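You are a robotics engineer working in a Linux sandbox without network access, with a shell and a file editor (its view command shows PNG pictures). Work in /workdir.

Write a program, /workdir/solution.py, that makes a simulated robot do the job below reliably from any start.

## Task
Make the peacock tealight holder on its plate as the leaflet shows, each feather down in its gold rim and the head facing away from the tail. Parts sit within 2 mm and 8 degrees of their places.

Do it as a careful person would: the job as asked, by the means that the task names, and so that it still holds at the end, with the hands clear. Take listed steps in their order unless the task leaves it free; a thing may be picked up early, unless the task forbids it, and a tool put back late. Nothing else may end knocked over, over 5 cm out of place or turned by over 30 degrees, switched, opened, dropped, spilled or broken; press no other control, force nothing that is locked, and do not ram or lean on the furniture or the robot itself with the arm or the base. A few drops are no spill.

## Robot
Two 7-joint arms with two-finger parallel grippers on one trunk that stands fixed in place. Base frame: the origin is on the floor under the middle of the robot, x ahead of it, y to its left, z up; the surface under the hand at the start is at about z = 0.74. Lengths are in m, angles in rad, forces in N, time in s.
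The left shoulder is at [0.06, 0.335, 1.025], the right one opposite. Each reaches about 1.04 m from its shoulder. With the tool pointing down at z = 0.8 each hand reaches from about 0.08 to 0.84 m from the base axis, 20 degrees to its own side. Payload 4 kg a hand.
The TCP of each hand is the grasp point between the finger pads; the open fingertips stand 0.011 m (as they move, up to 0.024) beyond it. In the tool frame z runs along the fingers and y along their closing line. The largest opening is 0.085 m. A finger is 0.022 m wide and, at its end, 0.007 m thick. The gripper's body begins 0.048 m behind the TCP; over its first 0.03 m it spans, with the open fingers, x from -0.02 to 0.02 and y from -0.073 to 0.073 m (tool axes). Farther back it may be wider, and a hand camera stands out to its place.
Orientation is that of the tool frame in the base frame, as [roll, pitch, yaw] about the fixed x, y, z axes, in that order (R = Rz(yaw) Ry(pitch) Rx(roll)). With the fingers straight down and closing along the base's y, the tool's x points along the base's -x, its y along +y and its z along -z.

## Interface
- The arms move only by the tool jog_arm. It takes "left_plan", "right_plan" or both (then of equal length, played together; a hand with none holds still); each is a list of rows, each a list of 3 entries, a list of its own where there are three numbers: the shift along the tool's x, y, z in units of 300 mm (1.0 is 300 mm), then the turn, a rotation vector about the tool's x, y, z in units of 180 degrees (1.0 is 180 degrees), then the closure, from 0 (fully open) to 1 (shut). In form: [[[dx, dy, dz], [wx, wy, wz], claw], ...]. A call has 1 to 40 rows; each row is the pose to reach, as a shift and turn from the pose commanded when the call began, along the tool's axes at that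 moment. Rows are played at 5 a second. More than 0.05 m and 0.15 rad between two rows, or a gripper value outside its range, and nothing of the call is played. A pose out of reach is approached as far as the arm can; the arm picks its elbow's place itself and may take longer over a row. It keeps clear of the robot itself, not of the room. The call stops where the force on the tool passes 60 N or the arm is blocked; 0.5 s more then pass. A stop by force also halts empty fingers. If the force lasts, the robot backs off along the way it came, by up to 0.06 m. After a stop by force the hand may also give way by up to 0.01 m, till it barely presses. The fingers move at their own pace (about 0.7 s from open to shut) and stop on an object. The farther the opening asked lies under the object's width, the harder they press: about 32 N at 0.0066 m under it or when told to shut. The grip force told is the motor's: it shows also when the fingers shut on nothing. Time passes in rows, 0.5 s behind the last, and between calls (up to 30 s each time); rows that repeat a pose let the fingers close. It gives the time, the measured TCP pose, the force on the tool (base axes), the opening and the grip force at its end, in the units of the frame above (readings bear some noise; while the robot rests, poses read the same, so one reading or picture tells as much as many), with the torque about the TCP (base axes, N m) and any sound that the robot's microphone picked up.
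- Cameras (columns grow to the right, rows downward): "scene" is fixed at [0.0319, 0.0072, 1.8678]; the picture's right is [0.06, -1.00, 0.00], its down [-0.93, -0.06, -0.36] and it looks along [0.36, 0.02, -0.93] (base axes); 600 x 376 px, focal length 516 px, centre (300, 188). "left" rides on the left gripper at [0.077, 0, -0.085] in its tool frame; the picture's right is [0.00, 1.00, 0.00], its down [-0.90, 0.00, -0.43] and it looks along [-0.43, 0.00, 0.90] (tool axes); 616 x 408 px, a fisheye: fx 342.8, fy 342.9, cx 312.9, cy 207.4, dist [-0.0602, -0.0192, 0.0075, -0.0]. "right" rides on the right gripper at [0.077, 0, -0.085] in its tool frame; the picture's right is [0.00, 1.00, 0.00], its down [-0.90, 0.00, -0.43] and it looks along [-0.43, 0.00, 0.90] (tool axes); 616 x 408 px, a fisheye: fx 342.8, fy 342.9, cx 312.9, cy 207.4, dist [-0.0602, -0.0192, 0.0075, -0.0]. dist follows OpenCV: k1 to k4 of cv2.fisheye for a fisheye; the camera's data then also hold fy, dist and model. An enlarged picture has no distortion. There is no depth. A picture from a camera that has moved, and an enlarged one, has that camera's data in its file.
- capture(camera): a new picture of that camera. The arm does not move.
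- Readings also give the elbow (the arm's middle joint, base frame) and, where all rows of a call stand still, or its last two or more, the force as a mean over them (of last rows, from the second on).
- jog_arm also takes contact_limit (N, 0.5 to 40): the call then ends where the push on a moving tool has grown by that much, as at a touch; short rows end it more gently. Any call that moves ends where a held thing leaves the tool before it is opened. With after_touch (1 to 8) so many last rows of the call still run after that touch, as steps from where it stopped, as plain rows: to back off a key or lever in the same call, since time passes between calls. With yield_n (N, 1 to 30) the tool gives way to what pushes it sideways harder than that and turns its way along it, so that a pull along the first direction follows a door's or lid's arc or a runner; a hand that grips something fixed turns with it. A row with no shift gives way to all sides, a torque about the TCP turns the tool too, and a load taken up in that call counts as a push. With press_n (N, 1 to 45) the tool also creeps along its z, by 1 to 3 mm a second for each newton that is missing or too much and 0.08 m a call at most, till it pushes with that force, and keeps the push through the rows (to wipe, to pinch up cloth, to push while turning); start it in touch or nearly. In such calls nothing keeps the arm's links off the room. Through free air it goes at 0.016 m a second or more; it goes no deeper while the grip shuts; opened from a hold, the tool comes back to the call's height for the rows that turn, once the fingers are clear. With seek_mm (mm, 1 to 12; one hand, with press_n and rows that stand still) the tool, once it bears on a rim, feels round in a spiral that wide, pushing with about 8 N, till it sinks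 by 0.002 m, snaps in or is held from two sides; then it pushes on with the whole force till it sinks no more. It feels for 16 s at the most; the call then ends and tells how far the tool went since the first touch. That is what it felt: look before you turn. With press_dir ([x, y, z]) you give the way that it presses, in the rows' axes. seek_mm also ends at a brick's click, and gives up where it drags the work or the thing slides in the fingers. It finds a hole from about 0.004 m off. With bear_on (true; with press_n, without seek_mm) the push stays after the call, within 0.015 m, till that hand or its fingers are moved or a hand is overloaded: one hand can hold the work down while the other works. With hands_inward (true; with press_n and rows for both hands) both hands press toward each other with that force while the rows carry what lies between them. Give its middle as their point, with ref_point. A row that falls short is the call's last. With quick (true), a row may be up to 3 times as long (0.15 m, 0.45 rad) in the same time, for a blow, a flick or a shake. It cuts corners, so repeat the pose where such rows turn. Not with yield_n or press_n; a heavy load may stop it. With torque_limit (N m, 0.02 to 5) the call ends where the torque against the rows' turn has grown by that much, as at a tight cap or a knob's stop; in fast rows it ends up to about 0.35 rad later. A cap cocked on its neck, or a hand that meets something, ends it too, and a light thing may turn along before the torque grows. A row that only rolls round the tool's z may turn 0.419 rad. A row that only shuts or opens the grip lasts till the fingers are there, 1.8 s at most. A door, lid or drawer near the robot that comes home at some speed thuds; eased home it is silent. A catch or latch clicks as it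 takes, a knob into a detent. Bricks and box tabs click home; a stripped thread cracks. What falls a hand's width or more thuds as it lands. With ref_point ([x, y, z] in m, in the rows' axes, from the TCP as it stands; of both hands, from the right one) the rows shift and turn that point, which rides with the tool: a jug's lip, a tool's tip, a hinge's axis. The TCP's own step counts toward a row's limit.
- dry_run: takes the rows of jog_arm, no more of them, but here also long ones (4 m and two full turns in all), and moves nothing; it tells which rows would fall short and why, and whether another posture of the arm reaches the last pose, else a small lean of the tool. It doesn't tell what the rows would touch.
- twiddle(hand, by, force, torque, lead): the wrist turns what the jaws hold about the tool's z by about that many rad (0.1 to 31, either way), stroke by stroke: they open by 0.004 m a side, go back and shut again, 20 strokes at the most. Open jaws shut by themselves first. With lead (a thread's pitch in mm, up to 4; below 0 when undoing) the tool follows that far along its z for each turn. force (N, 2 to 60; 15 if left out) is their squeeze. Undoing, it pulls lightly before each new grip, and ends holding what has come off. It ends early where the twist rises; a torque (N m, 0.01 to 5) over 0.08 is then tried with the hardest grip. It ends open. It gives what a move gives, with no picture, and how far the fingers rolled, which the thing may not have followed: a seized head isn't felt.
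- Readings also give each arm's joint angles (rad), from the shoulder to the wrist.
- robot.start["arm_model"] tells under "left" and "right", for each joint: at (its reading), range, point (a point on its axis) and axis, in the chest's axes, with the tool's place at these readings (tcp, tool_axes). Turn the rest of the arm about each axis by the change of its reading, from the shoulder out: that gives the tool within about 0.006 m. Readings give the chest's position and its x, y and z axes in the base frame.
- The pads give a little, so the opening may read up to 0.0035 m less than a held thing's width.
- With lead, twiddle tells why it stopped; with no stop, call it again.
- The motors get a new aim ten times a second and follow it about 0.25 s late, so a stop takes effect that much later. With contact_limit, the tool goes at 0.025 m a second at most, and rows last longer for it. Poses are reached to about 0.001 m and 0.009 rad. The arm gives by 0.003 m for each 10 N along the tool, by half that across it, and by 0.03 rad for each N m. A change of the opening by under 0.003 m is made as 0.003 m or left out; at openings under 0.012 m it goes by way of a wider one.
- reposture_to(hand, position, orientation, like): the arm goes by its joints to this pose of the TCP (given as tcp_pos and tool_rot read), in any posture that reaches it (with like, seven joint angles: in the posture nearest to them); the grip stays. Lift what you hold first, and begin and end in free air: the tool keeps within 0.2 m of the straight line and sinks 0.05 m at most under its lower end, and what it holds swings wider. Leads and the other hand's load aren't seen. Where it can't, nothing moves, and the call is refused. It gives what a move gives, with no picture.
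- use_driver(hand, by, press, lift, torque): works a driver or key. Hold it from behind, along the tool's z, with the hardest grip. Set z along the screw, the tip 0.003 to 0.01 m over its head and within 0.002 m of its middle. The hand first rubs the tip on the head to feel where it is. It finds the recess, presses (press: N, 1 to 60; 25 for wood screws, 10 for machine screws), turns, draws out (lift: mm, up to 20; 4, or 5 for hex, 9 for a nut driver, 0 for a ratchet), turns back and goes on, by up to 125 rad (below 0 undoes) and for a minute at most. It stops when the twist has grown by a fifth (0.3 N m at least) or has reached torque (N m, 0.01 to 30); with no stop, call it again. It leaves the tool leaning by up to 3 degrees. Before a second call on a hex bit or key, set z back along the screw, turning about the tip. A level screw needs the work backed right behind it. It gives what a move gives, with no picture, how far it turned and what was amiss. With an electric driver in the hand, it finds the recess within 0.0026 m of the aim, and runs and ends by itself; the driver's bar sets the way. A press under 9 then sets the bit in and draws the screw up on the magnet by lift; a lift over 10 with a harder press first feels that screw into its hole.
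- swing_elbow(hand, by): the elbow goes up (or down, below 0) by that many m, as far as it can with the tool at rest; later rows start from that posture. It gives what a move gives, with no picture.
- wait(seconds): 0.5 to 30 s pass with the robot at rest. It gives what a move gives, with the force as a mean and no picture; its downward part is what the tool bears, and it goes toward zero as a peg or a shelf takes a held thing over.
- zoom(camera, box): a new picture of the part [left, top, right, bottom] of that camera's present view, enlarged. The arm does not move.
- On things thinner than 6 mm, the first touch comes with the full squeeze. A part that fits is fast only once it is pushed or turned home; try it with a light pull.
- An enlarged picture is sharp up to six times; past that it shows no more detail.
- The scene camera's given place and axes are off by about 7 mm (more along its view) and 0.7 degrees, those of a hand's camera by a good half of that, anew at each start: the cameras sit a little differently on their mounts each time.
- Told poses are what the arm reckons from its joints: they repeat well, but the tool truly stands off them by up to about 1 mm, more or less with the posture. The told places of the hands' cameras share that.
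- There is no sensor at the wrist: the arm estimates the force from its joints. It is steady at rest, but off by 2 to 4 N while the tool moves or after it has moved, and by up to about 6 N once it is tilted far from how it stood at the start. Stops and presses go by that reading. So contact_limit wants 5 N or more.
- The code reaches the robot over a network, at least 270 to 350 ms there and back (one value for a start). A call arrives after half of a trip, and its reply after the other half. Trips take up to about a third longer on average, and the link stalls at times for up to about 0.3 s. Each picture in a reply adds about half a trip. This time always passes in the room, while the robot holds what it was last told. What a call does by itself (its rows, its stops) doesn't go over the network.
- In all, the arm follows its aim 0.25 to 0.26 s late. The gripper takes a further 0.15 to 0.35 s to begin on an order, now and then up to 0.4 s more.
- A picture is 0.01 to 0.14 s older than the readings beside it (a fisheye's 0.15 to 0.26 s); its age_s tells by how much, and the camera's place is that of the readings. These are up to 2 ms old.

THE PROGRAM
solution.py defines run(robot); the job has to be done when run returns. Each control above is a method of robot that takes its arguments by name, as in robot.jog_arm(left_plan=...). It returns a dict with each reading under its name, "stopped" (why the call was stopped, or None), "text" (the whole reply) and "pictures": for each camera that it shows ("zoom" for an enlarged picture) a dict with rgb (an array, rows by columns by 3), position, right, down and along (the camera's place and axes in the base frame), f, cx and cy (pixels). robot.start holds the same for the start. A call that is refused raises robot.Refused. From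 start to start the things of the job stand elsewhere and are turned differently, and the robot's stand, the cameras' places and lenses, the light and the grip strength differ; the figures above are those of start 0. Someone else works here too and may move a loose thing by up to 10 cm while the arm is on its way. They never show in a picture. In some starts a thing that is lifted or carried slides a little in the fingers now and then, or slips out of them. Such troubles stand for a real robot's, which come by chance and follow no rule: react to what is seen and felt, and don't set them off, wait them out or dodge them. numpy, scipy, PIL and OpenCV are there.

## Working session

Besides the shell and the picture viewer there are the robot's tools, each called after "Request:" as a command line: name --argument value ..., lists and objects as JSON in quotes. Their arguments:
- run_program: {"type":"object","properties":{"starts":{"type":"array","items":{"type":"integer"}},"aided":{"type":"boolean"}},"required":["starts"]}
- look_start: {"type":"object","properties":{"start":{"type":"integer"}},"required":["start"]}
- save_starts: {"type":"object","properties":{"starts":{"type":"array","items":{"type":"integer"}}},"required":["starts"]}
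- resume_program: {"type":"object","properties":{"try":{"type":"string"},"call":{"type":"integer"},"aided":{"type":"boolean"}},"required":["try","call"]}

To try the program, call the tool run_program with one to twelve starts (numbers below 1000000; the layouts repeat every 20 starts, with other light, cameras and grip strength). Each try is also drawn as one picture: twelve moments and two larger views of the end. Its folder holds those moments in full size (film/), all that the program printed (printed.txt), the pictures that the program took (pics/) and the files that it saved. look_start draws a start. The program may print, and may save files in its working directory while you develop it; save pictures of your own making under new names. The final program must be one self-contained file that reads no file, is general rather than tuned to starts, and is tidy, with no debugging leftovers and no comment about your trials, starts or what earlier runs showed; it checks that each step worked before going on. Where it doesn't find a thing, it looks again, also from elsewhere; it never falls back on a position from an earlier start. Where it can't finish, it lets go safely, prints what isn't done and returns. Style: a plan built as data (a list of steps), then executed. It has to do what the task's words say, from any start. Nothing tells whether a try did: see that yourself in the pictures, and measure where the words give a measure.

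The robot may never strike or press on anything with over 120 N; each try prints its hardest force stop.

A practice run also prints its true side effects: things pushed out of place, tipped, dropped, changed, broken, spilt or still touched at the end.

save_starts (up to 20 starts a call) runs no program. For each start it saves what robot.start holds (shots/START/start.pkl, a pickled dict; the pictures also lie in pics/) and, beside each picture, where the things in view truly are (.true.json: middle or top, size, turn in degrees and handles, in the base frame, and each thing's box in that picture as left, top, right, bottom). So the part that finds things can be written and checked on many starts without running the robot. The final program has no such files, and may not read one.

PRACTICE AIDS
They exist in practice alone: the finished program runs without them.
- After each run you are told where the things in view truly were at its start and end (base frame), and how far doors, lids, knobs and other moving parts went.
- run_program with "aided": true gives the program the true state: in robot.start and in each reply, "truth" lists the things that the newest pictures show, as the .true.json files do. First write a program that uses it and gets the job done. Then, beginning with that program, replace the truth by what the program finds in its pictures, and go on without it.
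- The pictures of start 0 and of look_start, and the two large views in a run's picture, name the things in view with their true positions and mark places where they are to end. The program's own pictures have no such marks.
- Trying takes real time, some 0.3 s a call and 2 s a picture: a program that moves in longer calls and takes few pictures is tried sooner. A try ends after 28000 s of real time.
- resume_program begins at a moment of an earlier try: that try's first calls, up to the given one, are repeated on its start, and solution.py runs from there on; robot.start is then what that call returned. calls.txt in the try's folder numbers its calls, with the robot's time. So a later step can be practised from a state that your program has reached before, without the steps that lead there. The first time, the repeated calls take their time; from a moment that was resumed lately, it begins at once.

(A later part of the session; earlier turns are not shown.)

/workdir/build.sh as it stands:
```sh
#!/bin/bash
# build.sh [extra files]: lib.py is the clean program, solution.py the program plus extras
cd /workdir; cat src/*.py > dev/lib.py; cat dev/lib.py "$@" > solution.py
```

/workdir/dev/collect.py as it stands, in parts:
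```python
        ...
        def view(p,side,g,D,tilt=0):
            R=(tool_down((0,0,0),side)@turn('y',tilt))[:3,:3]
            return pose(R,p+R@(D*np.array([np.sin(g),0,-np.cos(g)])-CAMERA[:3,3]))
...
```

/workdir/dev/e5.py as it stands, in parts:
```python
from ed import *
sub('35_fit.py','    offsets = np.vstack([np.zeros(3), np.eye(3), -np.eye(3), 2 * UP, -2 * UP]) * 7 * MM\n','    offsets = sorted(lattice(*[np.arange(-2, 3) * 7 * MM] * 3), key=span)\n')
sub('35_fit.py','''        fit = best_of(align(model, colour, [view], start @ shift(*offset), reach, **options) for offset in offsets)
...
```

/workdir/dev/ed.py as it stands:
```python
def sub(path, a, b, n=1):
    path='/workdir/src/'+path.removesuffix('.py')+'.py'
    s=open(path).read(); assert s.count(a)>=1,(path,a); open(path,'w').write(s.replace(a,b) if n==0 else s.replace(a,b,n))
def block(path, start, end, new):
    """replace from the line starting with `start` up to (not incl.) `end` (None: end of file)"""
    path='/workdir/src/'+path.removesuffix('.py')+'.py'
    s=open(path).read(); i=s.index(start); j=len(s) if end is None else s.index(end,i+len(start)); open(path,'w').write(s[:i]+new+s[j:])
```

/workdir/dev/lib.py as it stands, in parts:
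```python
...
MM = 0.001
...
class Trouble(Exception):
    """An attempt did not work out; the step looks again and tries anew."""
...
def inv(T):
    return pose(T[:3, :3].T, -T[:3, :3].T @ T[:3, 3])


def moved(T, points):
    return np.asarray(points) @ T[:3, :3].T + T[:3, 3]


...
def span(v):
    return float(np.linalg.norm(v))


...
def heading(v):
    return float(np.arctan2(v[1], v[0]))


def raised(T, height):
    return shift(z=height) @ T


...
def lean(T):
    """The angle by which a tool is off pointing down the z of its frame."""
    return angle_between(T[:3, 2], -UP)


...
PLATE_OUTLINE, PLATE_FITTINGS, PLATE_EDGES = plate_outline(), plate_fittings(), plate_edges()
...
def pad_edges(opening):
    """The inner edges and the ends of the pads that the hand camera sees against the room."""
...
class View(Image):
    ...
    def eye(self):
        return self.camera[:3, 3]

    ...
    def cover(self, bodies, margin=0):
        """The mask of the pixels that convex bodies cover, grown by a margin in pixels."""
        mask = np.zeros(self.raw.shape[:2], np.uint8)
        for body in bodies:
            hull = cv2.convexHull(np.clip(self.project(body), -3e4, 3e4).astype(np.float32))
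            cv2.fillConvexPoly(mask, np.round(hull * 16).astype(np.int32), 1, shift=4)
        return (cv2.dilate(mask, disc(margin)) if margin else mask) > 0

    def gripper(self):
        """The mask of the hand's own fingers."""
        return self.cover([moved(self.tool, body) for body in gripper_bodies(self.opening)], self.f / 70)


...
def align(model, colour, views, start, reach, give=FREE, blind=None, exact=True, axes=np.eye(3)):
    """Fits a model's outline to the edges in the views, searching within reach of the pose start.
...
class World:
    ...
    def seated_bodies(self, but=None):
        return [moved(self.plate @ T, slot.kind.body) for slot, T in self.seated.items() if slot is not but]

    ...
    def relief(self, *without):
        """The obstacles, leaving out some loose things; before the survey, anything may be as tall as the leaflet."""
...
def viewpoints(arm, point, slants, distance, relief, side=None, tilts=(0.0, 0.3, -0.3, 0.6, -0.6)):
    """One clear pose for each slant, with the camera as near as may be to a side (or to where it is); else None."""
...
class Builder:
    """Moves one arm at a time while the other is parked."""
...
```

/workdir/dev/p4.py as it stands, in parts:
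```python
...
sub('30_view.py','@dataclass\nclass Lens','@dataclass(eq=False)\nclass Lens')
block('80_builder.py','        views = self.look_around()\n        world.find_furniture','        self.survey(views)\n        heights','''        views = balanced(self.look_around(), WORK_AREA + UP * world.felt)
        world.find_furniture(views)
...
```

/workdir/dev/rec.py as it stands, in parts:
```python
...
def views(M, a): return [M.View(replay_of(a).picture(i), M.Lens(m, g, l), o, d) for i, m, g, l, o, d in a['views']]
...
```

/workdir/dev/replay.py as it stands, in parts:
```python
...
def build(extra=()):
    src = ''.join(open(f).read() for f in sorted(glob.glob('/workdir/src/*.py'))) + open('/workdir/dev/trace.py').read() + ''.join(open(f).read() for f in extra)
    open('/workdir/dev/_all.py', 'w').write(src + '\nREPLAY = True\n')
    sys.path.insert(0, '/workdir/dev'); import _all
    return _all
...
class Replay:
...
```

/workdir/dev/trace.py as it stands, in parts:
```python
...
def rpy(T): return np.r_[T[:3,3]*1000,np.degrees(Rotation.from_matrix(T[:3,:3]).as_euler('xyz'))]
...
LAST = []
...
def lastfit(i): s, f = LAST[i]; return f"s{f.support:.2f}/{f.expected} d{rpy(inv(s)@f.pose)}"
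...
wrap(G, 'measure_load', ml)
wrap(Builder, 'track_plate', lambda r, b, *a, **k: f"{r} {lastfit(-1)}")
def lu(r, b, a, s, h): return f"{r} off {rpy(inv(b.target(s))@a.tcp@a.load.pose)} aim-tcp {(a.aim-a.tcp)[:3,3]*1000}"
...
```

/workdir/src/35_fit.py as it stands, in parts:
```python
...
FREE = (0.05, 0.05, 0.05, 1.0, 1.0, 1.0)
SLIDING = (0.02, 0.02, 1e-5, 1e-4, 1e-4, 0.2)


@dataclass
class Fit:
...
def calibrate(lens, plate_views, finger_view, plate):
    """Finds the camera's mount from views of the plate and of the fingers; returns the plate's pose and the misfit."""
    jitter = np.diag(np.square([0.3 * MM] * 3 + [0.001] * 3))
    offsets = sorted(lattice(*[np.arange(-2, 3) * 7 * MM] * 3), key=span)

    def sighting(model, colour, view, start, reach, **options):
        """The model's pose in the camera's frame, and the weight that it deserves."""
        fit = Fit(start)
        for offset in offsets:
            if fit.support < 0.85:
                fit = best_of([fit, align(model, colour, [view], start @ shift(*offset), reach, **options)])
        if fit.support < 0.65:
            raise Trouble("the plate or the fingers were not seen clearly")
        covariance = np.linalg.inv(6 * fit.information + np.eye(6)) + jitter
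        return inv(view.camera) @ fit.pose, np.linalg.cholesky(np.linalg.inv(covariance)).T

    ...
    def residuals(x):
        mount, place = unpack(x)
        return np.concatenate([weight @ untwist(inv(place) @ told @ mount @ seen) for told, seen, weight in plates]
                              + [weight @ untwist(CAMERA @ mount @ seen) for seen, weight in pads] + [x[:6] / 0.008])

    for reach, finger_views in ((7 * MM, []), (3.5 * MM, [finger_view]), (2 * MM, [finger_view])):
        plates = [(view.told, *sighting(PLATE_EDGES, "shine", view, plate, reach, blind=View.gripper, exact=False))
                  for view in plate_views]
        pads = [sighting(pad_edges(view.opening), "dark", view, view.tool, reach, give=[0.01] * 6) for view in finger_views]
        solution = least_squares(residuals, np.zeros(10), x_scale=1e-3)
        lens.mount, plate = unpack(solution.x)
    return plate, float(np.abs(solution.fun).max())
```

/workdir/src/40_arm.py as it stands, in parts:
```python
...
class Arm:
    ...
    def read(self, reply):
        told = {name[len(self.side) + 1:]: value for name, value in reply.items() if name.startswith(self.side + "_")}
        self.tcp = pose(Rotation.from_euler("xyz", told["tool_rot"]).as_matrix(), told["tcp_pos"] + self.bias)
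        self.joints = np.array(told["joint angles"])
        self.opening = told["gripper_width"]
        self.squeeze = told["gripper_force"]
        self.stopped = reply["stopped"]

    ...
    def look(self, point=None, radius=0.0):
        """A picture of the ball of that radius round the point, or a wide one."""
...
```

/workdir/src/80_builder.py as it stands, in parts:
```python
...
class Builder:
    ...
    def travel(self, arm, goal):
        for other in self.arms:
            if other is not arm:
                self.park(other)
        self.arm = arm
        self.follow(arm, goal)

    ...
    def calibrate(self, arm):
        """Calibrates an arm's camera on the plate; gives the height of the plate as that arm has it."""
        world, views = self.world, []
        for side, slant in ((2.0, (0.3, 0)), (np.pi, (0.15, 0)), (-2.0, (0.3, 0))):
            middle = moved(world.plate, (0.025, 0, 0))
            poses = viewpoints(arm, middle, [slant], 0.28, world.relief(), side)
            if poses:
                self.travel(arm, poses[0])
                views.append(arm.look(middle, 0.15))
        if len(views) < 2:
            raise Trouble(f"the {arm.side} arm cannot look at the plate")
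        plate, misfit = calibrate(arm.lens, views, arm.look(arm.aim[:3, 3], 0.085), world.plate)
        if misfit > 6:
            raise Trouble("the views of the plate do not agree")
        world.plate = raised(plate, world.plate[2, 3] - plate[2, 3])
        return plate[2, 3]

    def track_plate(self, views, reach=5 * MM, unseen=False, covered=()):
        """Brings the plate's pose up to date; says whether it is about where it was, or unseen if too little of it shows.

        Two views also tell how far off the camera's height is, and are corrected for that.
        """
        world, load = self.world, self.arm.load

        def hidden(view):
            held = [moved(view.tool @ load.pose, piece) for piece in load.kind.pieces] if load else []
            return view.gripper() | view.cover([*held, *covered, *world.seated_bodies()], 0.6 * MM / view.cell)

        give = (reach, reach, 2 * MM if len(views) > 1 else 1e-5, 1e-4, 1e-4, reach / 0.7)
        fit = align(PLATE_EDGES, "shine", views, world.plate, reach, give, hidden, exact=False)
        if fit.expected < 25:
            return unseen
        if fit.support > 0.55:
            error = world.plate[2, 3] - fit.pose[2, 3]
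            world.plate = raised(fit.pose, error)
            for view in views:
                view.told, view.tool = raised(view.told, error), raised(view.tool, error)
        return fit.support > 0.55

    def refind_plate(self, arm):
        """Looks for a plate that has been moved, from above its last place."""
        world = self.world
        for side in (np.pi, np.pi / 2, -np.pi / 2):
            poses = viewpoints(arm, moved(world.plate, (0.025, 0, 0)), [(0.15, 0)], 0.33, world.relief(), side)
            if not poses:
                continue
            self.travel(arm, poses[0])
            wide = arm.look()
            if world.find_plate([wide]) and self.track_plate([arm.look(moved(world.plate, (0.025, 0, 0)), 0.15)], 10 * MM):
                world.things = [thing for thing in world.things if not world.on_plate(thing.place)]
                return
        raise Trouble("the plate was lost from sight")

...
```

```bash
cd /workdir/dev && cat > k1.py <<'EOF'
import sys,pickle,numpy as np
from replay import *
A=build()
run=sys.argv[1]
REC=[]
orig=A.Builder.track_plate
def tp(b,views,reach=5*A.MM,unseen=False,covered=()):
    world,load=b.world,b.arm.load
    def hidden(view):
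        held=[A.moved(view.tool@load.pose,p) for p in load.kind.pieces] if load else []
        return view.gripper()|view.cover([*held,*covered,*world.seated_bodies()],0.6*A.MM/view.cell)
    pre=[(v.told.copy(),) for v in views]
    for n,v in enumerate(views):
        f=A.align(A.PLATE_EDGES,"shine",[v],world.plate,max(reach,4*A.MM),(0.005,0.005,0.005,0.01,0.01,0.01),hidden,exact=False)
        if f.information is not None:
            REC.append(dict(call=len(A.LOG),side=b.arm.side,n=len(views),i=n,told=v.told.copy(),lift=v.lens.lift,mount=v.lens.mount.copy(),seen=A.inv(v.camera)@f.pose,info=f.information,s=f.support,e=f.expected,plate=world.plate.copy(),joints=b.arm.joints.copy(),fit=f.pose,f=v.f,c=v.centre,shape=v.raw.shape))
    return orig(b,views,reach,unseen,covered)
A.Builder.track_plate=tp
try: A.run(Replay(run))
except End as e: print('end',e)
pickle.dump(REC,open(f'/tmp/rec_{run}.pkl','wb'))
for r in REC:
    if r['n']>1: print(r['call'],r['side'],r['i'],'s%.2f/%d'%(r['s'],r['e']),A.rpy(r['fit']),'cam',A.rpy(r['told']))
EOF
(python k1.py 046_start313 > /tmp/k313.txt 2>&1 &) ; python k1.py 046_start306 > /tmp/k306.txt 2>&1; sleep 45; head -60 /tmp/k313.txt; head -40 /tmp/k306.txt
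```

```text
large teal feather in outer rim 1: the large teal feather is no longer where it was
peacock head in its socket: the peacock head has moved in the fingers
large teal feather in outer rim 7: the large teal feather slipped out of the fingers
large blue feather in outer rim 4: the large blue feather slipped out of the fingers
large blue feather in outer rim 4: the large blue feather slipped out of the fingers
The peacock tealight holder is finished.
calls 1428 sim 2505 cpu 122 real 122
71 right 0 s1.00/260 [444.8 -75.2 762.    0.    0.   -0.6] cam [486.2 -33.2 962.4 154.5   0.1  13.8]
71 right 1 s1.00/336 [445.8 -76.  762.   -0.   -0.   -0.6] cam [ 400.  -124.6  981.2  154.5    0.1   13.7]
75 right 0 s1.00/255 [444.6 -75.3 762.    0.    0.   -0.6] cam [486.8 -34.1 962.9 154.5   0.1  13.8]
75 right 1 s1.00/338 [445.9 -75.7 761.7  -0.   -0.   -0.6] cam [ 401.1 -124.5  980.5  154.5    0.1   13.7]
168 right 0 s1.00/309 [445.6 -76.  762.   -0.    0.   -0.6] cam [ 429.9 -237.8  961.9  154.3   -0.1 -168. ]
168 right 1 s1.00/235 [444.6 -75.1 762.1  -0.    0.2  -0.6] cam [ 519.  -150.   980.8  154.3   -0.1 -168. ]
200 right 0 s1.00/324 [445.5 -75.2 761.8   0.   -0.1  -0.6] cam [ 535.2 -212.2  962.1  154.3    0.1 -128.7]
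200 right 1 s1.00/331 [444.2 -75.3 762.   -0.1  -0.   -0.6] cam [ 548.3  -87.6  980.9  154.3    0.  -128.7]
204 right 0 s0.99/325 [445.5 -75.4 761.9   0.   -0.1  -0.6] cam [ 534.4 -212.3  961.7  154.3    0.1 -128.7]
204 right 1 s1.00/313 [444.4 -75.2 762.   -0.   -0.   -0.6] cam [ 547.6  -87.7  980.9  154.3    0.  -128.7]
290 right 0 s1.00/332 [445.5 -75.3 762.    0.   -0.1  -0.6] cam [ 533.9 -212.3  962.4  154.5   -0.  -129.3]
290 right 1 s1.00/330 [444.2 -75.2 762.2  -0.   -0.   -0.6] cam [ 548.3  -87.3  981.3  154.5   -0.  -129.4]
317 right 0 s1.00/354 [445.  -75.1 761.8   0.1  -0.1  -0.6] cam [ 600.6 -125.3  962.   154.5   -0.1  -89.1]
317 right 1 s1.00/392 [443.9 -75.4 762.    0.   -0.   -0.6] cam [531.6 -20.3 981.1 154.5   0.  -89.3]
343 right 0 s1.00/310 [444.5 -74.9 761.8   0.1   0.   -0.6] cam [598.1 -22.8 962.8 154.7  -0.1 -53.7]
343 right 1 s1.00/346 [444.2 -76.1 761.7   0.1  -0.1  -0.6] cam [481.5  21.7 981.4 154.7  -0.1 -53.7]
370 right 0 s1.00/262 [444.1 -76.3 762.1   0.   -0.   -0.6] cam [387.3 -92.4 962.7 154.6   0.1 165.7]
370 right 1 s1.00/263 [443.3 -74.5 762.5   0.    0.2  -0.6] cam [507.  -53.4 981.4 154.6   0.1 165.7]
415 left 0 s1.00/128 [445.1 -74.  762.7   0.   -0.1  -0. ] cam [ 392.3 -264.4  962.1  154.4    0.1  178.9]
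415 left 1 s1.00/137 [445.5 -73.5 762.4   0.1   0.1  -0. ] cam [ 500.  -199.   980.6  154.3    0.1  178.9]
501 left 0 s1.00/249 [444.9 -73.7 762.2  -0.1  -0.1  -0. ] cam [ 445.4 -187.4  962.6  154.3    0.   155.6]
501 left 1 s1.00/272 [445.  -73.6 762.6   0.1   0.1  -0. ] cam [ 569.6 -169.4  980.8  154.3    0.   155.7]
557 left 0 s1.00/224 [444.6 -73.8 762.2   0.1  -0.2  -0. ] cam [423.6 -28.8 962.8 154.3  -0.1 120.4]
557 left 1 s1.00/283 [444.7 -73.6 762.5   0.2   0.1  -0. ] cam [535.8 -85.7 980.4 154.3  -0.1 120.4]
586 left 0 s1.00/114 [444.9 -73.9 762.4   0.   -0.2  -0. ] cam [ 396.8  -69.8  962.9  154.6    0.1 -178.4]
586 left 1 s1.00/139 [444.7 -73.7 762.5  -0.1   0.1  -0. ] cam [ 500.6    0.6  980.8  154.6    0.  -178.4]
619 left 0 s1.00/118 [445.1 -73.6 762.9   0.1   0.1   0.1] cam [ 498.  -264.6  962.   154.4    0.  -149.4]
619 left 1 s1.00/182 [445.1 -73.5 762.8   0.1   0.1  -0. ] cam [ 554.4 -152.6  980.9  154.4    0.  -149.4]
645 left 0 s1.00/152 [444.7 -73.4 762.5   0.2   0.    0. ] cam [ 636.6 -123.7  963.   154.4   -0.1  -89.7]
645 left 1 s1.00/187 [444.7 -73.3 762.3   0.1  -0.   -0. ] cam [568.  -17.8 980.8 154.4  -0.1 -89.7]
676 left 0 s0.99/167 [444.6 -73.7 762.2   0.   -0.1   0. ] cam [406.9 -49.2 962.8 154.5  -0.2 153.3]
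676 left 1 s1.00/206 [444.7 -73.7 762.4  -0.    0.2   0. ] cam [532.5 -37.  981.4 154.5  -0.2 153.3]
703 left 0 s1.00/194 [444.7 -73.7 762.7  -0.    0.1  -0. ] cam [340.6 -59.9 962.1 154.8  -0.1 110.8]
703 left 1 s1.00/223 [444.7 -73.6 762.4  -0.    0.2   0. ] cam [ 440.2 -134.6  979.3  154.4   -0.3  110.4]
736 left 0 s1.00/167 [444.9 -73.9 762.6  -0.1   0.   -0. ] cam [ 424.8 -178.6  971.7  154.4    0.2 -162.2]
736 left 1 s1.00/256 [445.1 -73.3 761.1   0.1   0.4   0. ] cam [ 505.2  -81.   989.3  154.4    0.2 -162.2]
740 left 0 s1.00/173 [445.1 -73.6 762.6  -0.1   0.   -0. ] cam [ 425.2 -177.4  972.3  154.4    0.2 -162.2]
740 left 1 s1.00/262 [444.8 -73.9 762.5   0.1   0.4  -0. ] cam [ 504.9  -81.1  990.3  154.4    0.1 -162.2]
752 left 0 s1.00/207 [444.7 -74.  762.2  -0.1   0.1   0. ] cam [338.5 -68.1 971.  154.3  -0.1 115.4]
752 left 1 s1.00/195 [444.8 -73.8 762.7  -0.1   0.1  -0. ] cam [ 445.7 -134.7  990.2  154.3   -0.1  115.4]
782 right 0 s1.00/199 [444.5 -75.1 762.4   0.2   0.2  -0.5] cam [502.5  12.7 982.4 154.6  -0.2  -4.6]
782 right 1 s1.00/300 [444.8 -76.  761.8   0.    0.   -0.5] cam [ 391.2  -45.9 1000.4  154.6   -0.2   -4.6]
812 right 0 s1.00/194 [444.5 -75.  762.1   0.2   0.2  -0.5] cam [522.8  -4.8 987.6 154.6  -0.2 -19.5]
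812 right 1 s1.00/285 [444.7 -76.4 761.8   0.    0.   -0.5] cam [ 400.4  -33.1 1006.7  154.6   -0.2  -19.6]
837 right 0 s1.00/176 [444.3 -75.1 762.2   0.2   0.3  -0.5] cam [526.3  -7.9 999.2 154.6  -0.1 -22.4]
837 right 1 s1.00/324 [444.5 -76.3 762.    0.   -0.   -0.5] cam [ 403.3  -30.8 1018.3  154.6   -0.1  -22.4]
948 right 1 s1.00/68 [444.1 -76.8 762.    0.1   0.   -0.5] cam [ 405.2  -20.5 1014.8  154.6    0.   -90.3]
952 right 0 s0.99/68 [444.2 -75.6 762.6   0.2  -0.   -0.4] cam [376.1  30.3 997.2 154.4  -0.1  29.8]
952 right 1 s0.99/72 [445.5 -76.3 761.9  -0.    0.1  -0.5] cam [ 318.   -81.2 1015.3  154.4   -0.1   29.8]
959 right 0 s0.99/305 [444.  -75.9 762.8   0.1  -0.1  -0.5] cam [ 350.7  -15.1 1070.4  154.6   -0.1   89.7]
959 right 1 s0.98/312 [445.2 -74.8 763.4  -0.1  -0.1  -0.5] cam [ 407.1 -137.9 1086.7  154.6   -0.1   89.7]
963 right 0 s1.00/140 [445.1 -75.5 762.1  -0.    0.   -0.5] cam [367.4 -85.3 962.7 154.7  -0.1  89.7]
963 right 1 s0.99/221 [445.4 -74.8 762.2  -0.1   0.   -0.5] cam [ 434.  -190.1  980.9  154.7   -0.1   89.7]
The peacock tealight holder is finished.
calls 911 sim 1647 cpu 86 real 87
71 right 0 s1.00/299 [495.1  26.2 762.7   0.1   0.1  -0.4] cam [ 481.  -136.4  963.7  154.5    0.  -167. ]
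71 right 1 s1.00/228 [494.7  27.  762.6   0.1   0.   -0.5] cam [ 568.9  -47.2  981.8  154.5    0.  -167. ]
103 left 0 s1.00/314 [495.5  25.3 762.8   0.   -0.   -0.3] cam [502.1  83.5 963.4 154.6  -0.   52.2]
103 left 1 s1.00/390 [496.   25.5 763.1  -0.   -0.   -0.3] cam [489.7 -41.8 981.8 154.6  -0.2  52.2]
135 left 0 s1.00/326 [495.3  25.1 762.7   0.   -0.   -0.3] cam [465.9  78.5 963.3 154.5   0.1  88.1]
135 left 1 s1.00/400 [495.9  25.6 763.    0.1  -0.   -0.4] cam [530.9 -29.3 981.6 154.5   0.1  88.1]
173 left 0 s1.00/296 [495.3  24.7 763.    0.   -0.   -0.3] cam [439.9  46.6 964.1 154.7   0.  127.9]
173 left 1 s1.00/368 [495.4  25.6 762.8   0.1  -0.   -0.4] cam [558.6   4.7 981.7 154.7   0.  127.9]
177 left 0 s1.00/309 [495.3  24.9 762.9   0.   -0.   -0.3] cam [440.4  46.8 963.3 154.7   0.  127.9]
177 left 1 s1.00/364 [495.6  25.9 762.7   0.1  -0.   -0.3] cam [558.9   4.5 981.8 154.7   0.  127.9]
217 left 0 s1.00/315 [495.3  24.9 762.7   0.1  -0.   -0.3] cam [440.2  44.7 963.3 154.4  -0.1 128.5]
217 left 1 s1.00/364 [495.1  25.8 762.6   0.1  -0.   -0.3] cam [558.7   4.5 981.  154.4  -0.1 128.5]
243 left 0 s1.00/218 [495.   25.4 762.8   0.    0.2  -0.3] cam [581.4 163.7 963.4 154.7   0.1 -13.6]
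243 left 1 s1.00/301 [495.3  24.8 762.8   0.2  -0.   -0.3] cam [462.5 122.7 982.1 154.7   0.  -13.6]
272 left 0 s1.00/144 [495.9  25.4 762.8  -0.1  -0.   -0.3] cam [546.4  19.6 963.6 154.7   0.1   0.1]
272 left 1 s1.00/179 [496.   25.  763.   -0.    0.1  -0.3] cam [439.7 -47.8 982.1 154.7   0.1   0.1]
299 left 0 s1.00/259 [495.9  25.5 762.8  -0.1  -0.1  -0.3] cam [490.9 -79.6 962.7 154.4  -0.3 149.9]
299 left 1 s1.00/273 [495.7  26.2 763.4  -0.    0.1  -0.3] cam [616.2 -74.1 982.1 154.4  -0.3 149.9]
349 left 0 s1.00/220 [495.3  25.8 763.1   0.1   0.   -0.3] cam [686.4  78.  963.  154.5   0.2 -59.6]
349 left 1 s1.00/265 [494.8  25.4 763.3   0.    0.1  -0.3] cam [574.7 134.5 981.8 154.5   0.2 -59.6]
381 left 0 s1.00/121 [494.8  25.3 762.8   0.1   0.   -0.4] cam [544.9 217.3 963.3 154.4   0.1   0.7]
381 left 1 s1.00/152 [495.1  25.1 762.7   0.1   0.1  -0.3] cam [439.5 148.7 981.7 154.4   0.1   0.8]
418 left 0 s1.00/133 [496.4  25.2 763.3   0.    0.   -0.3] cam [ 548.  -166.   963.5  154.3    0.1 -149.8]
418 left 1 s1.00/184 [495.7  25.7 763.    0.    0.1  -0.3] cam [ 605.5  -54.7  981.7  154.3    0.1 -149.8]
444 left 0 s1.00/148 [495.6  26.  763.3   0.1   0.1  -0.3] cam [686.8 -25.6 962.7 154.5   0.1 -90.2]
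444 left 1 s1.00/221 [495.2  25.4 762.8   0.   -0.   -0.3] cam [619.7  80.2 981.3 154.5   0.1 -90.2]
471 left 0 s1.00/177 [495.1  25.  762.9   0.   -0.   -0.3] cam [455.2  53.1 963.  154.4  -0.3 150.5]
471 left 1 s1.00/229 [494.9  25.8 763.1   0.1   0.   -0.3] cam [580.6  60.6 981.4 154.4  -0.3 150.5]
501 left 0 s1.00/216 [495.5  25.  763.    0.    0.1  -0.2] cam [390.3  10.6 962.8 154.3  -0.1 126.4]
501 left 1 s0.98/213 [495.4  25.6 763.1  -0.1   0.2  -0.3] cam [507.  -34.7 980.4 154.4  -0.1 126.4]
505 left 0 s0.98/245 [495.3  24.5 762.6   0.1   0.1  -0.3] cam [390.6  10.1 962.3 154.3  -0.1 126.4]
505 left 1 s0.98/220 [495.5  25.5 763.2  -0.1   0.2  -0.3] cam [506.8 -34.1 980.8 154.3  -0.1 126.4]
515 left 0 s1.00/203 [495.3  25.  762.9  -0.1   0.   -0.3] cam [400.7  71.3 962.6 154.6  -0.1  92.6]
515 left 1 s1.00/222 [495.8  25.4 763.1   0.    0.1  -0.3] cam [472.9 -31.6 981.  154.7  -0.1  92.6]
544 left 0 s1.00/198 [495.3  24.8 763.   -0.1   0.1  -0.3] cam [399.5  70.  972.6 154.4   0.1  93.3]
544 left 1 s1.00/203 [495.9  25.5 762.9  -0.    0.2  -0.3] cam [473.4 -31.9 989.9 154.5  -0.   93.3]
579 right 0 s1.00/236 [494.5  27.2 762.6   0.2   0.1  -0.4] cam [539.9 122.3 982.4 154.5  -0.1   3.1]
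579 right 1 s1.00/292 [495.3  26.5 762.5   0.    0.   -0.4] cam [ 437.7   49.4 1001.1  154.5   -0.1    3.1]
```

```bash
cd /workdir && cat src/55_route.py src/65_examine.py; grep -n "def pad_edges" -A22 src/20_shapes.py
```

```text
# ---------------------------------------------------------------- ways through the air

NEAR, WIDE, FAR = 1 * MM, 7 * MM, 18 * MM       # margins for the fingers, the rest of the hand, and travel
HEADROOM = 15 * MM


def legs(chain, start, goal, depth=0):
    """Splits a move by the joints till it keeps near the straight line; gives its stops and the poses passed."""
    count = int(np.abs(goal - start).max() / 0.04) + 5
    passed = np.array([chain.forward(joints)[0] for joints in np.linspace(start, goal, count)])
    ends = passed[[0, -1], :3, 3]
    strays = np.linalg.norm(passed[:, :3, 3] - np.linspace(*ends, count), axis=1).max() > 0.14
    if not strays and passed[:, 2, 3].min() > ends[:, 2].min() - 0.015:
        return [goal], passed
    middle = chain.converge((start + goal) / 2, pose(passed[count // 2, :3, :3], ends.mean(0)))
    if depth > 2 or middle is None or not chain.allows(middle, -0.03):
        return None
    halves = [legs(chain, start, middle, depth + 1), legs(chain, middle, goal, depth + 1)]
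    return None if None in halves else (halves[0][0] + halves[1][0], np.concatenate([halves[0][1], halves[1][1]]))


def swept(poses, points):
    return np.einsum("nij,pj->npi", poses[:, :3, :3], points) + poses[:, None, :3, 3]


def exits(arm, T, joints, relief):
    """Poses in free air that lie a straight glide from T, each with its distance and posture."""
    points, found = arm.extent(), []
    home = unit((arm.chain.shoulder - T[:3, 3]) * (1, 1, 0))
    least = min(relief.gap(moved(T, points), WIDE), 5 * MM) - 1 * MM
    room = min(arm.chain.room(joints), 0) - 0.025
    ways = np.roll(unit(np.array([UP, UP + home, UP + (1, 0, 0), UP - home, 0.3 * UP + home])), -arm.snags, 0)
    for distance in (0.0, 0.02, 0.045, 0.08, 0.13, 0.2, 0.29):
        for way in ways:
            glide = np.array([pose(None, way * part) @ T for part in np.linspace(0, distance, int(distance / 0.01) + 1)])
            if relief.gap(moved(glide[-1], points), FAR) < HEADROOM or relief.gap(swept(glide, points), WIDE).min() < least:
                continue
            posture = arm.chain.converge(joints, glide[-1]) if distance else joints
            if not distance or posture is not None and arm.chain.allows(posture, room) and np.abs(posture - joints).max() < 1.3:
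                found.append((distance, glide[-1], posture))
                break
    return found


def route(arm, goal, relief):
    """The lowest clear way to a pose: a list of poses, each with its posture, or with None for a glide."""
    posture = arm.chain.solve(goal)
    if posture is None:
        raise Trouble(f"a pose is out of the {arm.side} arm's reach")
    pairs = product(exits(arm, arm.aim, arm.joints, relief), exits(arm, goal, posture, relief))
    for (rise, start, first), (fall, end, last) in sorted(pairs, key=lambda pair: pair[0][0] + pair[1][0]):
        way = legs(arm.chain, first, last)
        if way and relief.gap(swept(way[1], arm.extent()), FAR).min() > HEADROOM - 5 * MM:
            hops = [(arm.chain.forward(joints)[0], joints) for joints in way[0][:-1]] + [(end, last)]
            return [(start, None)] * (rise > 0) + hops + [(goal, None)] * (fall > 0)
    raise Trouble(f"no clear way was found for the {arm.side} arm")


def swings(step):
    """Turns about the vertical, the smallest first."""
    return np.array(sorted(range(step - 180, 181, step), key=abs)) * DEG


def handiest(arm, options):
    """Of lists of poses, the first in reach without a long turn of the wrist, else the first in reach, else None."""
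    fallback = None
    for poses in options:
        if all(map(arm.chain.reaches, poses)):
            if abs(arm.chain.solve(poses[0])[6] - arm.joints[6]) < 2.2:
                return poses
            fallback = fallback or poses
    return fallback


def viewpoint(point, side, tilt, slant, distance):
    """The tool's pose from which its camera sees the point, slanting off the tool's axis toward its x and y."""
    rotation = (tool_down((0, 0, 0), side) @ turn("y", tilt))[:3, :3]
    return pose(rotation, point + rotation @ (distance * unit(np.r_[slant, -1.0]) - CAMERA[:3, 3]))


def viewpoints(arm, point, slants, distance, relief, side=None, tilts=(0.0, 0.3, -0.3, 0.6, -0.6)):
    """One clear pose for each slant, with the camera as near as may be to a side (or to where it is); else None."""
    points, wanted = arm.extent(), heading(arm.aim[:3, 0]) if side is None else side
    for tilt in tilts:
        options = ([viewpoint(point, wanted + swing, tilt, slant, distance) for slant in slants] for swing in swings(30))
        options = (poses for poses in options if all(relief.gap(moved(T, points), FAR) > HEADROOM for T in poses))
        poses = handiest(arm, options) if side is None else next(filter(None, (handiest(arm, [o]) for o in options)), None)
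        if poses:
            return poses
    return None


# ---------------------------------------------------------------- parts seen from close by

CONVINCING, CERTAIN = 0.45, 0.6     # the support from which a fit is believed, and from which it overrules what was expected


def turned_over(kind, T):
    return T @ shift(z=2 * kind.middle[2]) @ turn("x", np.pi)


def hidden_by(world, kind, T, but=None):
    """Gives the mask, for any view, of the fingers and of the things on the plate that are tall enough to hide the part."""
    heights = moved(T, kind.body)[:, 2]
    level = heights.min() + 4 * MM if kind.is_ring else heights.max() - 4 * MM
    bodies = [moved(world.plate, POST)] + world.seated_bodies(but)
    return lambda view: view.gripper() | view.cover([body for body in bodies if body[:, 2].max() > level])


def fit_part(world, kind, views, start, reach, but=None, **options):
    """Aligns what can be seen of a part's outline."""
    model, colour = kind.outline
    blind = hidden_by(world, kind, start, but)
    if kind.form == "feather" and world.on_plate(start[:3, 3]):
        model = Sunk(model, world.plate[2, 3] + RIM_TOP + 1.5 * MM)
    elif colour == "any" and world.on_plate(start[:3, 3]):
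        model, colour = kind.shape, kind.colour     # among the plate's many edges only its colour tells it
    fit = align(model, colour, views, start, reach, blind=blind, **options)
    if (colour == "shine" or kind.is_ring) and fit.support < CERTAIN:     # tilted, a rim is dull and a wall in the shade
        colours = [kind.colour] * (colour == "shine") + ["any"] * (angle_between(start[:3, 2], UP) > 15 * DEG)
        fit = best_of([fit] + [align(kind.shape, colour, views, start, reach, blind=blind, **options) for colour in colours])
    if kind is HEAD and len(views) > 1:     # from above, its back looks much like its breast
        starts = [fit.pose @ turn("z", angle * DEG) for angle in (120, 180, 240)]
        fit = best_of([fit] + [align(model, colour, views, T, reach, blind=blind, **options) for T in starts])
    return fit


def fit_seated(world, slot, views, seat):
    """The best fit of a slot's part in its seat, or stuck anywhere on the way down to it."""
    kind, heights = slot.kind, np.arange(0, slot.entry - slot.seat[2, 3] + 2 * MM, 4 * MM)
    level = fit_part(world, kind, views, seat, 3 * MM, slot, give=SLIDING)
    free = best_of(fit_part(world, kind, views, raised(seat, height), 4 * MM, slot) for height in heights)
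    if kind.face and max(level.support, free.support) > CONVINCING:
        return best_of(align(kind.face, "any", views, fit.pose, 1 * MM, blind=hidden_by(world, kind, seat, slot))
                       for fit in (level, free))
    return level if free.support < level.support + 0.15 else free


def identify(world, views, thing):
    """The part of the thing's colour that both views show near its place, or None."""
    colour, patches = thing.kind.colour, []
    for view in views:
        contours = view.blobs(colour, ~world.blind(view) & ~world.fixtures(view, colour))
        contours = [c for c in contours if cv2.contourArea(cv2.convexHull(c)) * view.cell ** 2 > 120 * MM ** 2]
        aim = view.project(thing.place).tolist()
        patches.append(sorted(contours, key=lambda c: -cv2.pointPolygonTest(cv2.convexHull(c), aim, True))[:2])
    for contours in product(*patches):
        fits = [(kind, fit_part(world, kind, views, T, 3 * MM)) for kind in PARTS if kind.colour == colour
                for misfit, T in poses_within(kind, views, contours)[:4] if misfit < 1.6 * MM]
        fits = [(kind, fit) for kind, fit in fits if fit.support > CONVINCING and rests(world, kind, fit.pose)]
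        if fits:
            kind, fit = max(fits, key=lambda pair: pair[1].support)
            return Thing(kind, moved(fit.pose, kind.middle), fit.pose, support=fit.support)
    return None


def single_out(world, views, thing):
    """A part on the plate whose colour the plate's own gold and its glare have too, or None."""
    kind = thing.kind
    likeness = [np.maximum(view.map(kind.colour), view.map("wood") * (kind is CUP)) for view in views]
    evidence = [np.where(alike > 0.5, ~world.fixtures(view, kind.colour), -1) * ~world.blind(view)
                for view, alike in zip(views, likeness)]
    near = np.r_[thing.place[:2], world.plate[2, 3] + POST_TOP]
    fit = best_of(fit_part(world, kind, views, T, 4 * MM) for T in poses_covering(kind, views, evidence, near)[:5])
    bodies = [moved(fit.pose, piece) for piece in kind.shape.pieces]
    unexplained = np.concatenate([layer[view.cover(bodies)] for view, layer in zip(views, evidence)])
    if fit.support > CERTAIN and unexplained.mean() > 0.1 and rests(world, kind, fit.pose):
        return Thing(kind, moved(fit.pose, kind.middle), fit.pose, support=fit.support)
    return None


def rests(world, kind, T):
    """Whether a pose has the part at a height where it could lie."""
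    return -6 * MM < moved(T, kind.body)[:, 2].min() - world.table < 0.08


def face_up(thing, views):
    """The pose with the feather's gem on its z side, or None if no view shows a face."""
    kind, votes = thing.kind, []
    for view, (sign, T) in product(views, ((1, thing.pose), (-1, turned_over(kind, thing.pose)))):
        gem = moved(T, circle(1.5 * MM, 2 * kind.middle[2], n=12))
        facing = unit(view.eye - gem.mean(0)) @ T[:3, 2]
        if facing > 0.3:
            votes.append(sign * facing * (0.6 - sample(view.map(kind.colour), view.project(gem)).mean()))
    if abs(sum(votes)) < 0.1:
        return None
    return thing.pose if sum(votes) > 0 else turned_over(kind, thing.pose)


def levelled(world, thing, views):
    """The thing's pose, set exactly on the ground if it is nearly so, or if each view by itself fits that clearly better."""
    kind, T = thing.kind, thing.pose
    tilt, ground = angle_between(T[:3, 2], UP), world.ground(T[:3, 3])
    level = pose(upright(T)[:3, :3], (*thing.place[:2], ground + kind.middle[2])) @ shift(*-kind.middle)
    if tilt < 4 * DEG and abs(T[2, 3] - ground) < 2 * MM:
        return level
    if kind.form == "feather" and tilt < 30 * DEG and not world.on_plate(thing.place):
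        fits = [fit_part(world, kind, [view], level, 3 * MM, give=SLIDING) for view in views]
        if np.mean([fit.support for fit in fits]) > thing.support + 0.12:
            return best_of(fits).pose
    return T


def measure_load(load, view, sunk_to=0.0, search=False):
    """Fits a held part, in the tool frame, near where it was taken; its height and tilt there count as known."""
    kind = load.kind
    squeeze = np.diag([1, min(view.opening / load.grasp.hold.width, 1), 1, 1])
    shape = kind.outline[0] if kind.outline[1] == "any" else kind.shape
    model = Sunk(Squeezed(shape, inv(load.taken) @ squeeze @ load.taken), sunk_to)
    starts = [view.tool @ load.taken]
    z = starts[0][:3, 2]
    x = unit(np.cross(view.tool[:3, 1], z))
    give = (0.003, 0.001, 1e-5, 1e-4, 1e-4, {"feather": 0.2, "head": 0.02, "round": 1e-4}[kind.form])

    def fit(colour, start, reach):
        return align(model, colour, [view], start, reach, give, View.gripper, axes=np.c_[x, np.cross(z, x), z])

    if search:
        starts.append(fit(kind.colour if kind.form == "round" else "shade", starts[0], 3 * MM).pose)
    best = best_of(fit("any", start, 1.2 * MM) for start in starts)
    return Fit(inv(view.tool) @ best.pose, best.support)


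278:def pad_edges(opening):
279-    """The inner edges and the ends of the pads that the hand camera sees against the room."""
280-    tip, x = fingertip(opening), PAD_HALF_WIDTH
281-    share = np.linspace(0, 1, 16)[:, None]
282-    lines = []
283-    for side in (1, -1):
284-        y = side * (opening / 2 - 0.2 * MM)
285-        lines += [((-x, y, tip - 5 * MM), (-x, y, tip - 30 * MM), (0, -side, 0)),
286-                  ((-7 * MM, y, tip), (7 * MM, y, tip), (0, 0, 1)),
287-                  ((x - 1.2 * MM, y + side * 1.5 * MM, tip - 0.6 * MM),
288-                   (x - 1.2 * MM, y + side * 5.5 * MM, tip - 0.6 * MM), (0, 0, 1))]
289-    a, b, out = (np.array(column, float)[:, None] for column in zip(*lines))
290-    return Edges(*[v.reshape(-1, 3) for v in (a + (b - a) * share, unit(b - a) + 0 * share, out + 0 * share)], walls=False)
291-
292-
293-def finger_points(width, gap):
294-    """Points on the fingers' ends, from where they stand gap off a part to where they have closed on it."""
295-    tip, points = fingertip(width), []
296-    for back, half, thickness in ((0, 9, 7.5), (2.5, 11, 7.5), (7, 11, 8), (11, 10, 14), (18, 11, 14), (26, 11, 15)):
297-        xs = np.linspace(-half, half, 6 if back < 1 else 2) * MM
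298-        ys = width / 2 + np.linspace(0.7 * MM, gap + thickness * MM, 4)
299-        points.append(lattice(xs, np.r_[ys, -ys], (tip - back * MM,)))
300-    return np.vstack(points)
```

```bash
cd /workdir/dev && cat > e.py <<'EOF'
from ed import *
sub('35_fit.py','''    jitter = np.diag(np.square([0.3 * MM] * 3 + [0.001] * 3))
''','')
sub('35_fit.py','''    def sighting(model, colour, view, start, reach, **options):
        """The model's pose in the camera's frame, and the weight that it deserves."""
''','''    def sighting(model, colour, view, start, reach, play=0.001, **options):
        """The model's pose in the camera's frame, and the weight that it deserves if it may be turned by play about its z."""
''')
sub('35_fit.py','''np.eye(6)) + jitter
''','''np.eye(6)) + np.diag(np.square([0.3 * MM] * 3 + [0.001, 0.001, play]))
''')
sub('35_fit.py','''        pads = [sighting(pad_edges(view.opening), "dark", view, view.tool, reach, give=[0.01] * 6) for view in finger_views]
''','''        pads = [sighting(pad_edges(view.opening), "dark", view, view.tool, reach, WRIST_PLAY, give=[0.01] * 6)
                for view in finger_views]
''')
sub('35_fit.py','''SLIDING = (0.02, 0.02, 1e-5, 1e-4, 1e-4, 0.2)
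''','''SLIDING = (0.02, 0.02, 1e-5, 1e-4, 1e-4, 0.2)
WRIST_PLAY = 0.015      # how far the fingers may truly be rolled from what the arm reckons
''')
block('80_builder.py','''        world, views = self.world, []
        for side, slant in''','''            raise Trouble(f"the {arm.side} arm cannot look at the plate")''','''        world, views = self.world, []
        middle = moved(world.plate, (0.025, 0, 0))
        for side, slant in ((2.0, 0.3), (np.pi, 0.15), (-2.0, 0.3)):
            for T in viewpoints(arm, middle, [(slant, 0.27), (slant, -0.27)], 0.28, world.relief(), side) or []:
                self.travel(arm, T)
                views.append(arm.look(middle, 0.15))
        if len(views) < 4:
''')
sub('80_builder.py','''        Two views also tell how far off the camera's height is, and are corrected for that.
''','''        Several views are each corrected to where the plate's edges in them say that they were taken from.
''')
block('80_builder.py','''        fit = align(PLATE_EDGES, "shine", views, world.plate, reach, give, hidden, exact=False)''','''    def refind_plate''','''        fits = {view: align(PLATE_EDGES, "shine", [view], world.plate, reach, give, hidden, exact=False) for view in views}
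        fits = {view: fit for view, fit in fits.items() if fit.expected >= 25}
        if not fits:
            return unseen
        if sum(fit.expected * (fit.support - 0.55) for fit in fits.values()) <= 0:
            return False
        best = max(fits.values(), key=lambda fit: fit.expected * fit.support).pose
        world.plate = raised(best, world.plate[2, 3] - best[2, 3])
        for view, fit in fits.items():
            error = world.plate @ inv(fit.pose if fit.support > 0.55 else best)
            view.told, view.tool = error @ view.told, error @ view.tool
        return True

''')
EOF
PYTHONPATH=$PYTHONPATH:. python e.py; cd ..; cat > dev/k2.py <<'EOF'
# feasibility of the calibration views on all layouts
import sys,pickle,json,glob,numpy as np
from replay import *
A=build()
class R: pass
for n in range(20):
    r=R(); r.start=pickle.load(open(f'/workdir/shots/{n}/start.pkl','rb'))
    tj=json.load(open(glob.glob(f'/workdir/shots/{n}/**/*scene*.true.json',recursive=True)[0]))
    ts=tj['things'] if isinstance(tj,dict) else tj
    p=[t for t in ts if 'plate' in t['name']][0]
    b=A.Builder(r)
    class Rel:
        def gap(s,pts,m): return np.asarray(pts)[...,2].min(-1)-0.84
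    out=[]
    for arm in b.arms:
        arm.chain.wall=p['centre'][1]-0.6
        for side,sl in ((2.0,.3),(np.pi,.15),(-2.0,.3)):
            P=A.viewpoints(arm,np.r_[p['centre'][:2],0.763],[(sl,.27),(sl,-.27)],0.28,Rel(),side)
            out.append('none' if P is None else '%4.0f/%2.0f'%(np.degrees(A.heading(P[0][:3,0])),A.lean(P[0])/A.DEG))
    print(n,p['centre'][:2],out)
EOF
cd dev && python k2.py
```

```text
0 [0.412, 0.025] [' 115/ 0', ' 180/ 0', '-115/ 0', ' 115/ 0', ' 180/ 0', '-115/ 0']
1 [0.413, -0.175] [' 115/ 0', ' 150/ 0', '-115/ 0', ' 115/ 0', ' 180/ 0', '-115/ 0']
2 [0.513, -0.025] [' 115/ 0', ' 180/ 0', '-115/ 0', ' 115/ 0', ' 180/ 0', '-115/ 0']
3 [0.513, -0.075] [' 115/ 0', ' 150/ 0', '-115/ 0', ' 115/ 0', ' 180/ 0', '-115/ 0']
4 [0.463, -0.075] [' 115/ 0', ' 180/ 0', '-115/ 0', ' 115/ 0', ' 180/ 0', '-115/ 0']
5 [0.513, -0.125] [' 115/ 0', ' -90/ 0', ' -55/ 0', ' 115/ 0', ' 180/ 0', '-115/ 0']
6 [0.513, 0.025] [' 115/ 0', ' 180/ 0', '-115/ 0', ' 115/ 0', ' 180/ 0', '-115/ 0']
7 [0.513, -0.025] [' 115/ 0', ' 180/ 0', '-115/ 0', ' 115/ 0', ' 180/ 0', '-115/ 0']
8 [0.513, -0.125] [' 115/ 0', ' -90/ 0', ' -55/ 0', ' 115/ 0', ' 180/ 0', '-115/ 0']
9 [0.462, 0.025] [' 115/ 0', ' 180/ 0', '-115/ 0', ' 115/ 0', ' 180/ 0', '-115/ 0']
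10 [0.513, -0.025] [' 115/ 0', ' 180/ 0', '-115/ 0', ' 115/ 0', ' 180/ 0', '-115/ 0']
11 [0.463, -0.075] [' 115/ 0', ' 180/ 0', '-115/ 0', ' 115/ 0', ' 180/ 0', '-115/ 0']
12 [0.413, -0.175] [' 115/ 0', ' 150/ 0', '-115/ 0', ' 115/ 0', ' 180/ 0', '-115/ 0']
13 [0.463, -0.075] [' 115/ 0', ' 180/ 0', '-115/ 0', ' 115/ 0', ' 180/ 0', '-115/ 0']
14 [0.513, -0.125] [' 115/ 0', ' -90/ 0', ' -55/ 0', ' 115/ 0', ' 180/ 0', '-115/ 0']
15 [0.413, -0.175] [' 115/ 0', ' 150/ 0', '-115/ 0', ' 115/ 0', ' 180/ 0', '-115/ 0']
16 [0.579, -0.177] ['  -5/17', ' -90/17', ' -85/17', ' 115/ 0', ' 180/ 0', '-115/ 0']
17 [0.463, -0.125] [' 115/ 0', ' 150/ 0', '-115/ 0', ' 115/ 0', ' 180/ 0', '-115/ 0']
18 [0.463, -0.075] [' 115/ 0', ' 180/ 0', '-115/ 0', ' 115/ 0', ' 180/ 0', '-115/ 0']
19 [0.513, -0.125] [' 115/ 0', ' -90/ 0', ' -55/ 0', ' 115/ 0', ' 180/ 0', '-115/ 0']
```

```bash
cd /workdir/dev && cat > k3.py <<'EOF'
import sys,pickle,json,glob,numpy as np
from replay import *
A=build()
class R: pass
r=R(); r.start=pickle.load(open(f'/workdir/shots/0/start.pkl','rb'))
b=A.Builder(r)
class Rel:
    def gap(s,pts,m): return np.asarray(pts)[...,2].min(-1)-0.84
for arm in b.arms:
  print(arm.side)
  for x in (0.35,0.45,0.55,0.62,0.68):
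    out=[]
    for y in (-0.28,-0.23,-0.18,-0.1,0,0.12):
        arm.chain.wall=-0.7
        o=''
        for sl in ([(.3,.27),(.3,-.27)],[(.3,0)]):
            P=A.viewpoints(arm,np.r_[x,y,0.763],sl,0.28,Rel(),np.pi)
            o+=' --' if P is None else '%3.0f'%(A.lean(P[0])/A.DEG)
        out.append(o)
    print(x,' |'.join(out))
EOF
python k3.py
```

```text
left
0.35  17  0 |  0  0 |  0  0 |  0  0 |  0  0 |  0  0
0.45  17 17 | 17  0 |  0  0 |  0  0 |  0  0 |  0  0
0.55  17 17 | 17 17 | 17 17 |  0  0 |  0  0 |  0  0
0.62  34 17 | 17 17 | 17 17 | 17 17 |  0  0 |  0  0
0.68  34 34 | 34 17 | 17 17 | 17 17 | 17 17 |  0  0
right
0.35   0  0 |  0  0 |  0  0 |  0  0 |  0  0 |  0  0
0.45   0  0 |  0  0 |  0  0 |  0  0 |  0  0 |  0  0
0.55   0  0 |  0  0 |  0  0 |  0  0 |  0  0 |  0  0
0.62   0  0 |  0  0 |  0  0 |  0  0 |  0  0 | 17 17
0.68   0  0 |  0  0 |  0  0 |  0  0 | 17 17 | 17 17
```

```bash
cd /workdir && python - <<'EOF'
s=open('dev/trace.py').read()
s=s.replace('''lambda r, b, *a, **k: f"{r} {lastfit(-1)}")''','''lambda r, b, v, *a, **k: f"{r} {lastfit(-1)}" + (f" | {lastfit(-2)} GAP {span((LAST[-1][1].pose-LAST[-2][1].pose)[:3,3])*1000:.1f}" if len(v) > 1 else ''))''')
open('dev/trace.py','w').write(s)
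EOF
./build.sh dev/trace.py && python -c "import solution"
```

```text
(no output)
```

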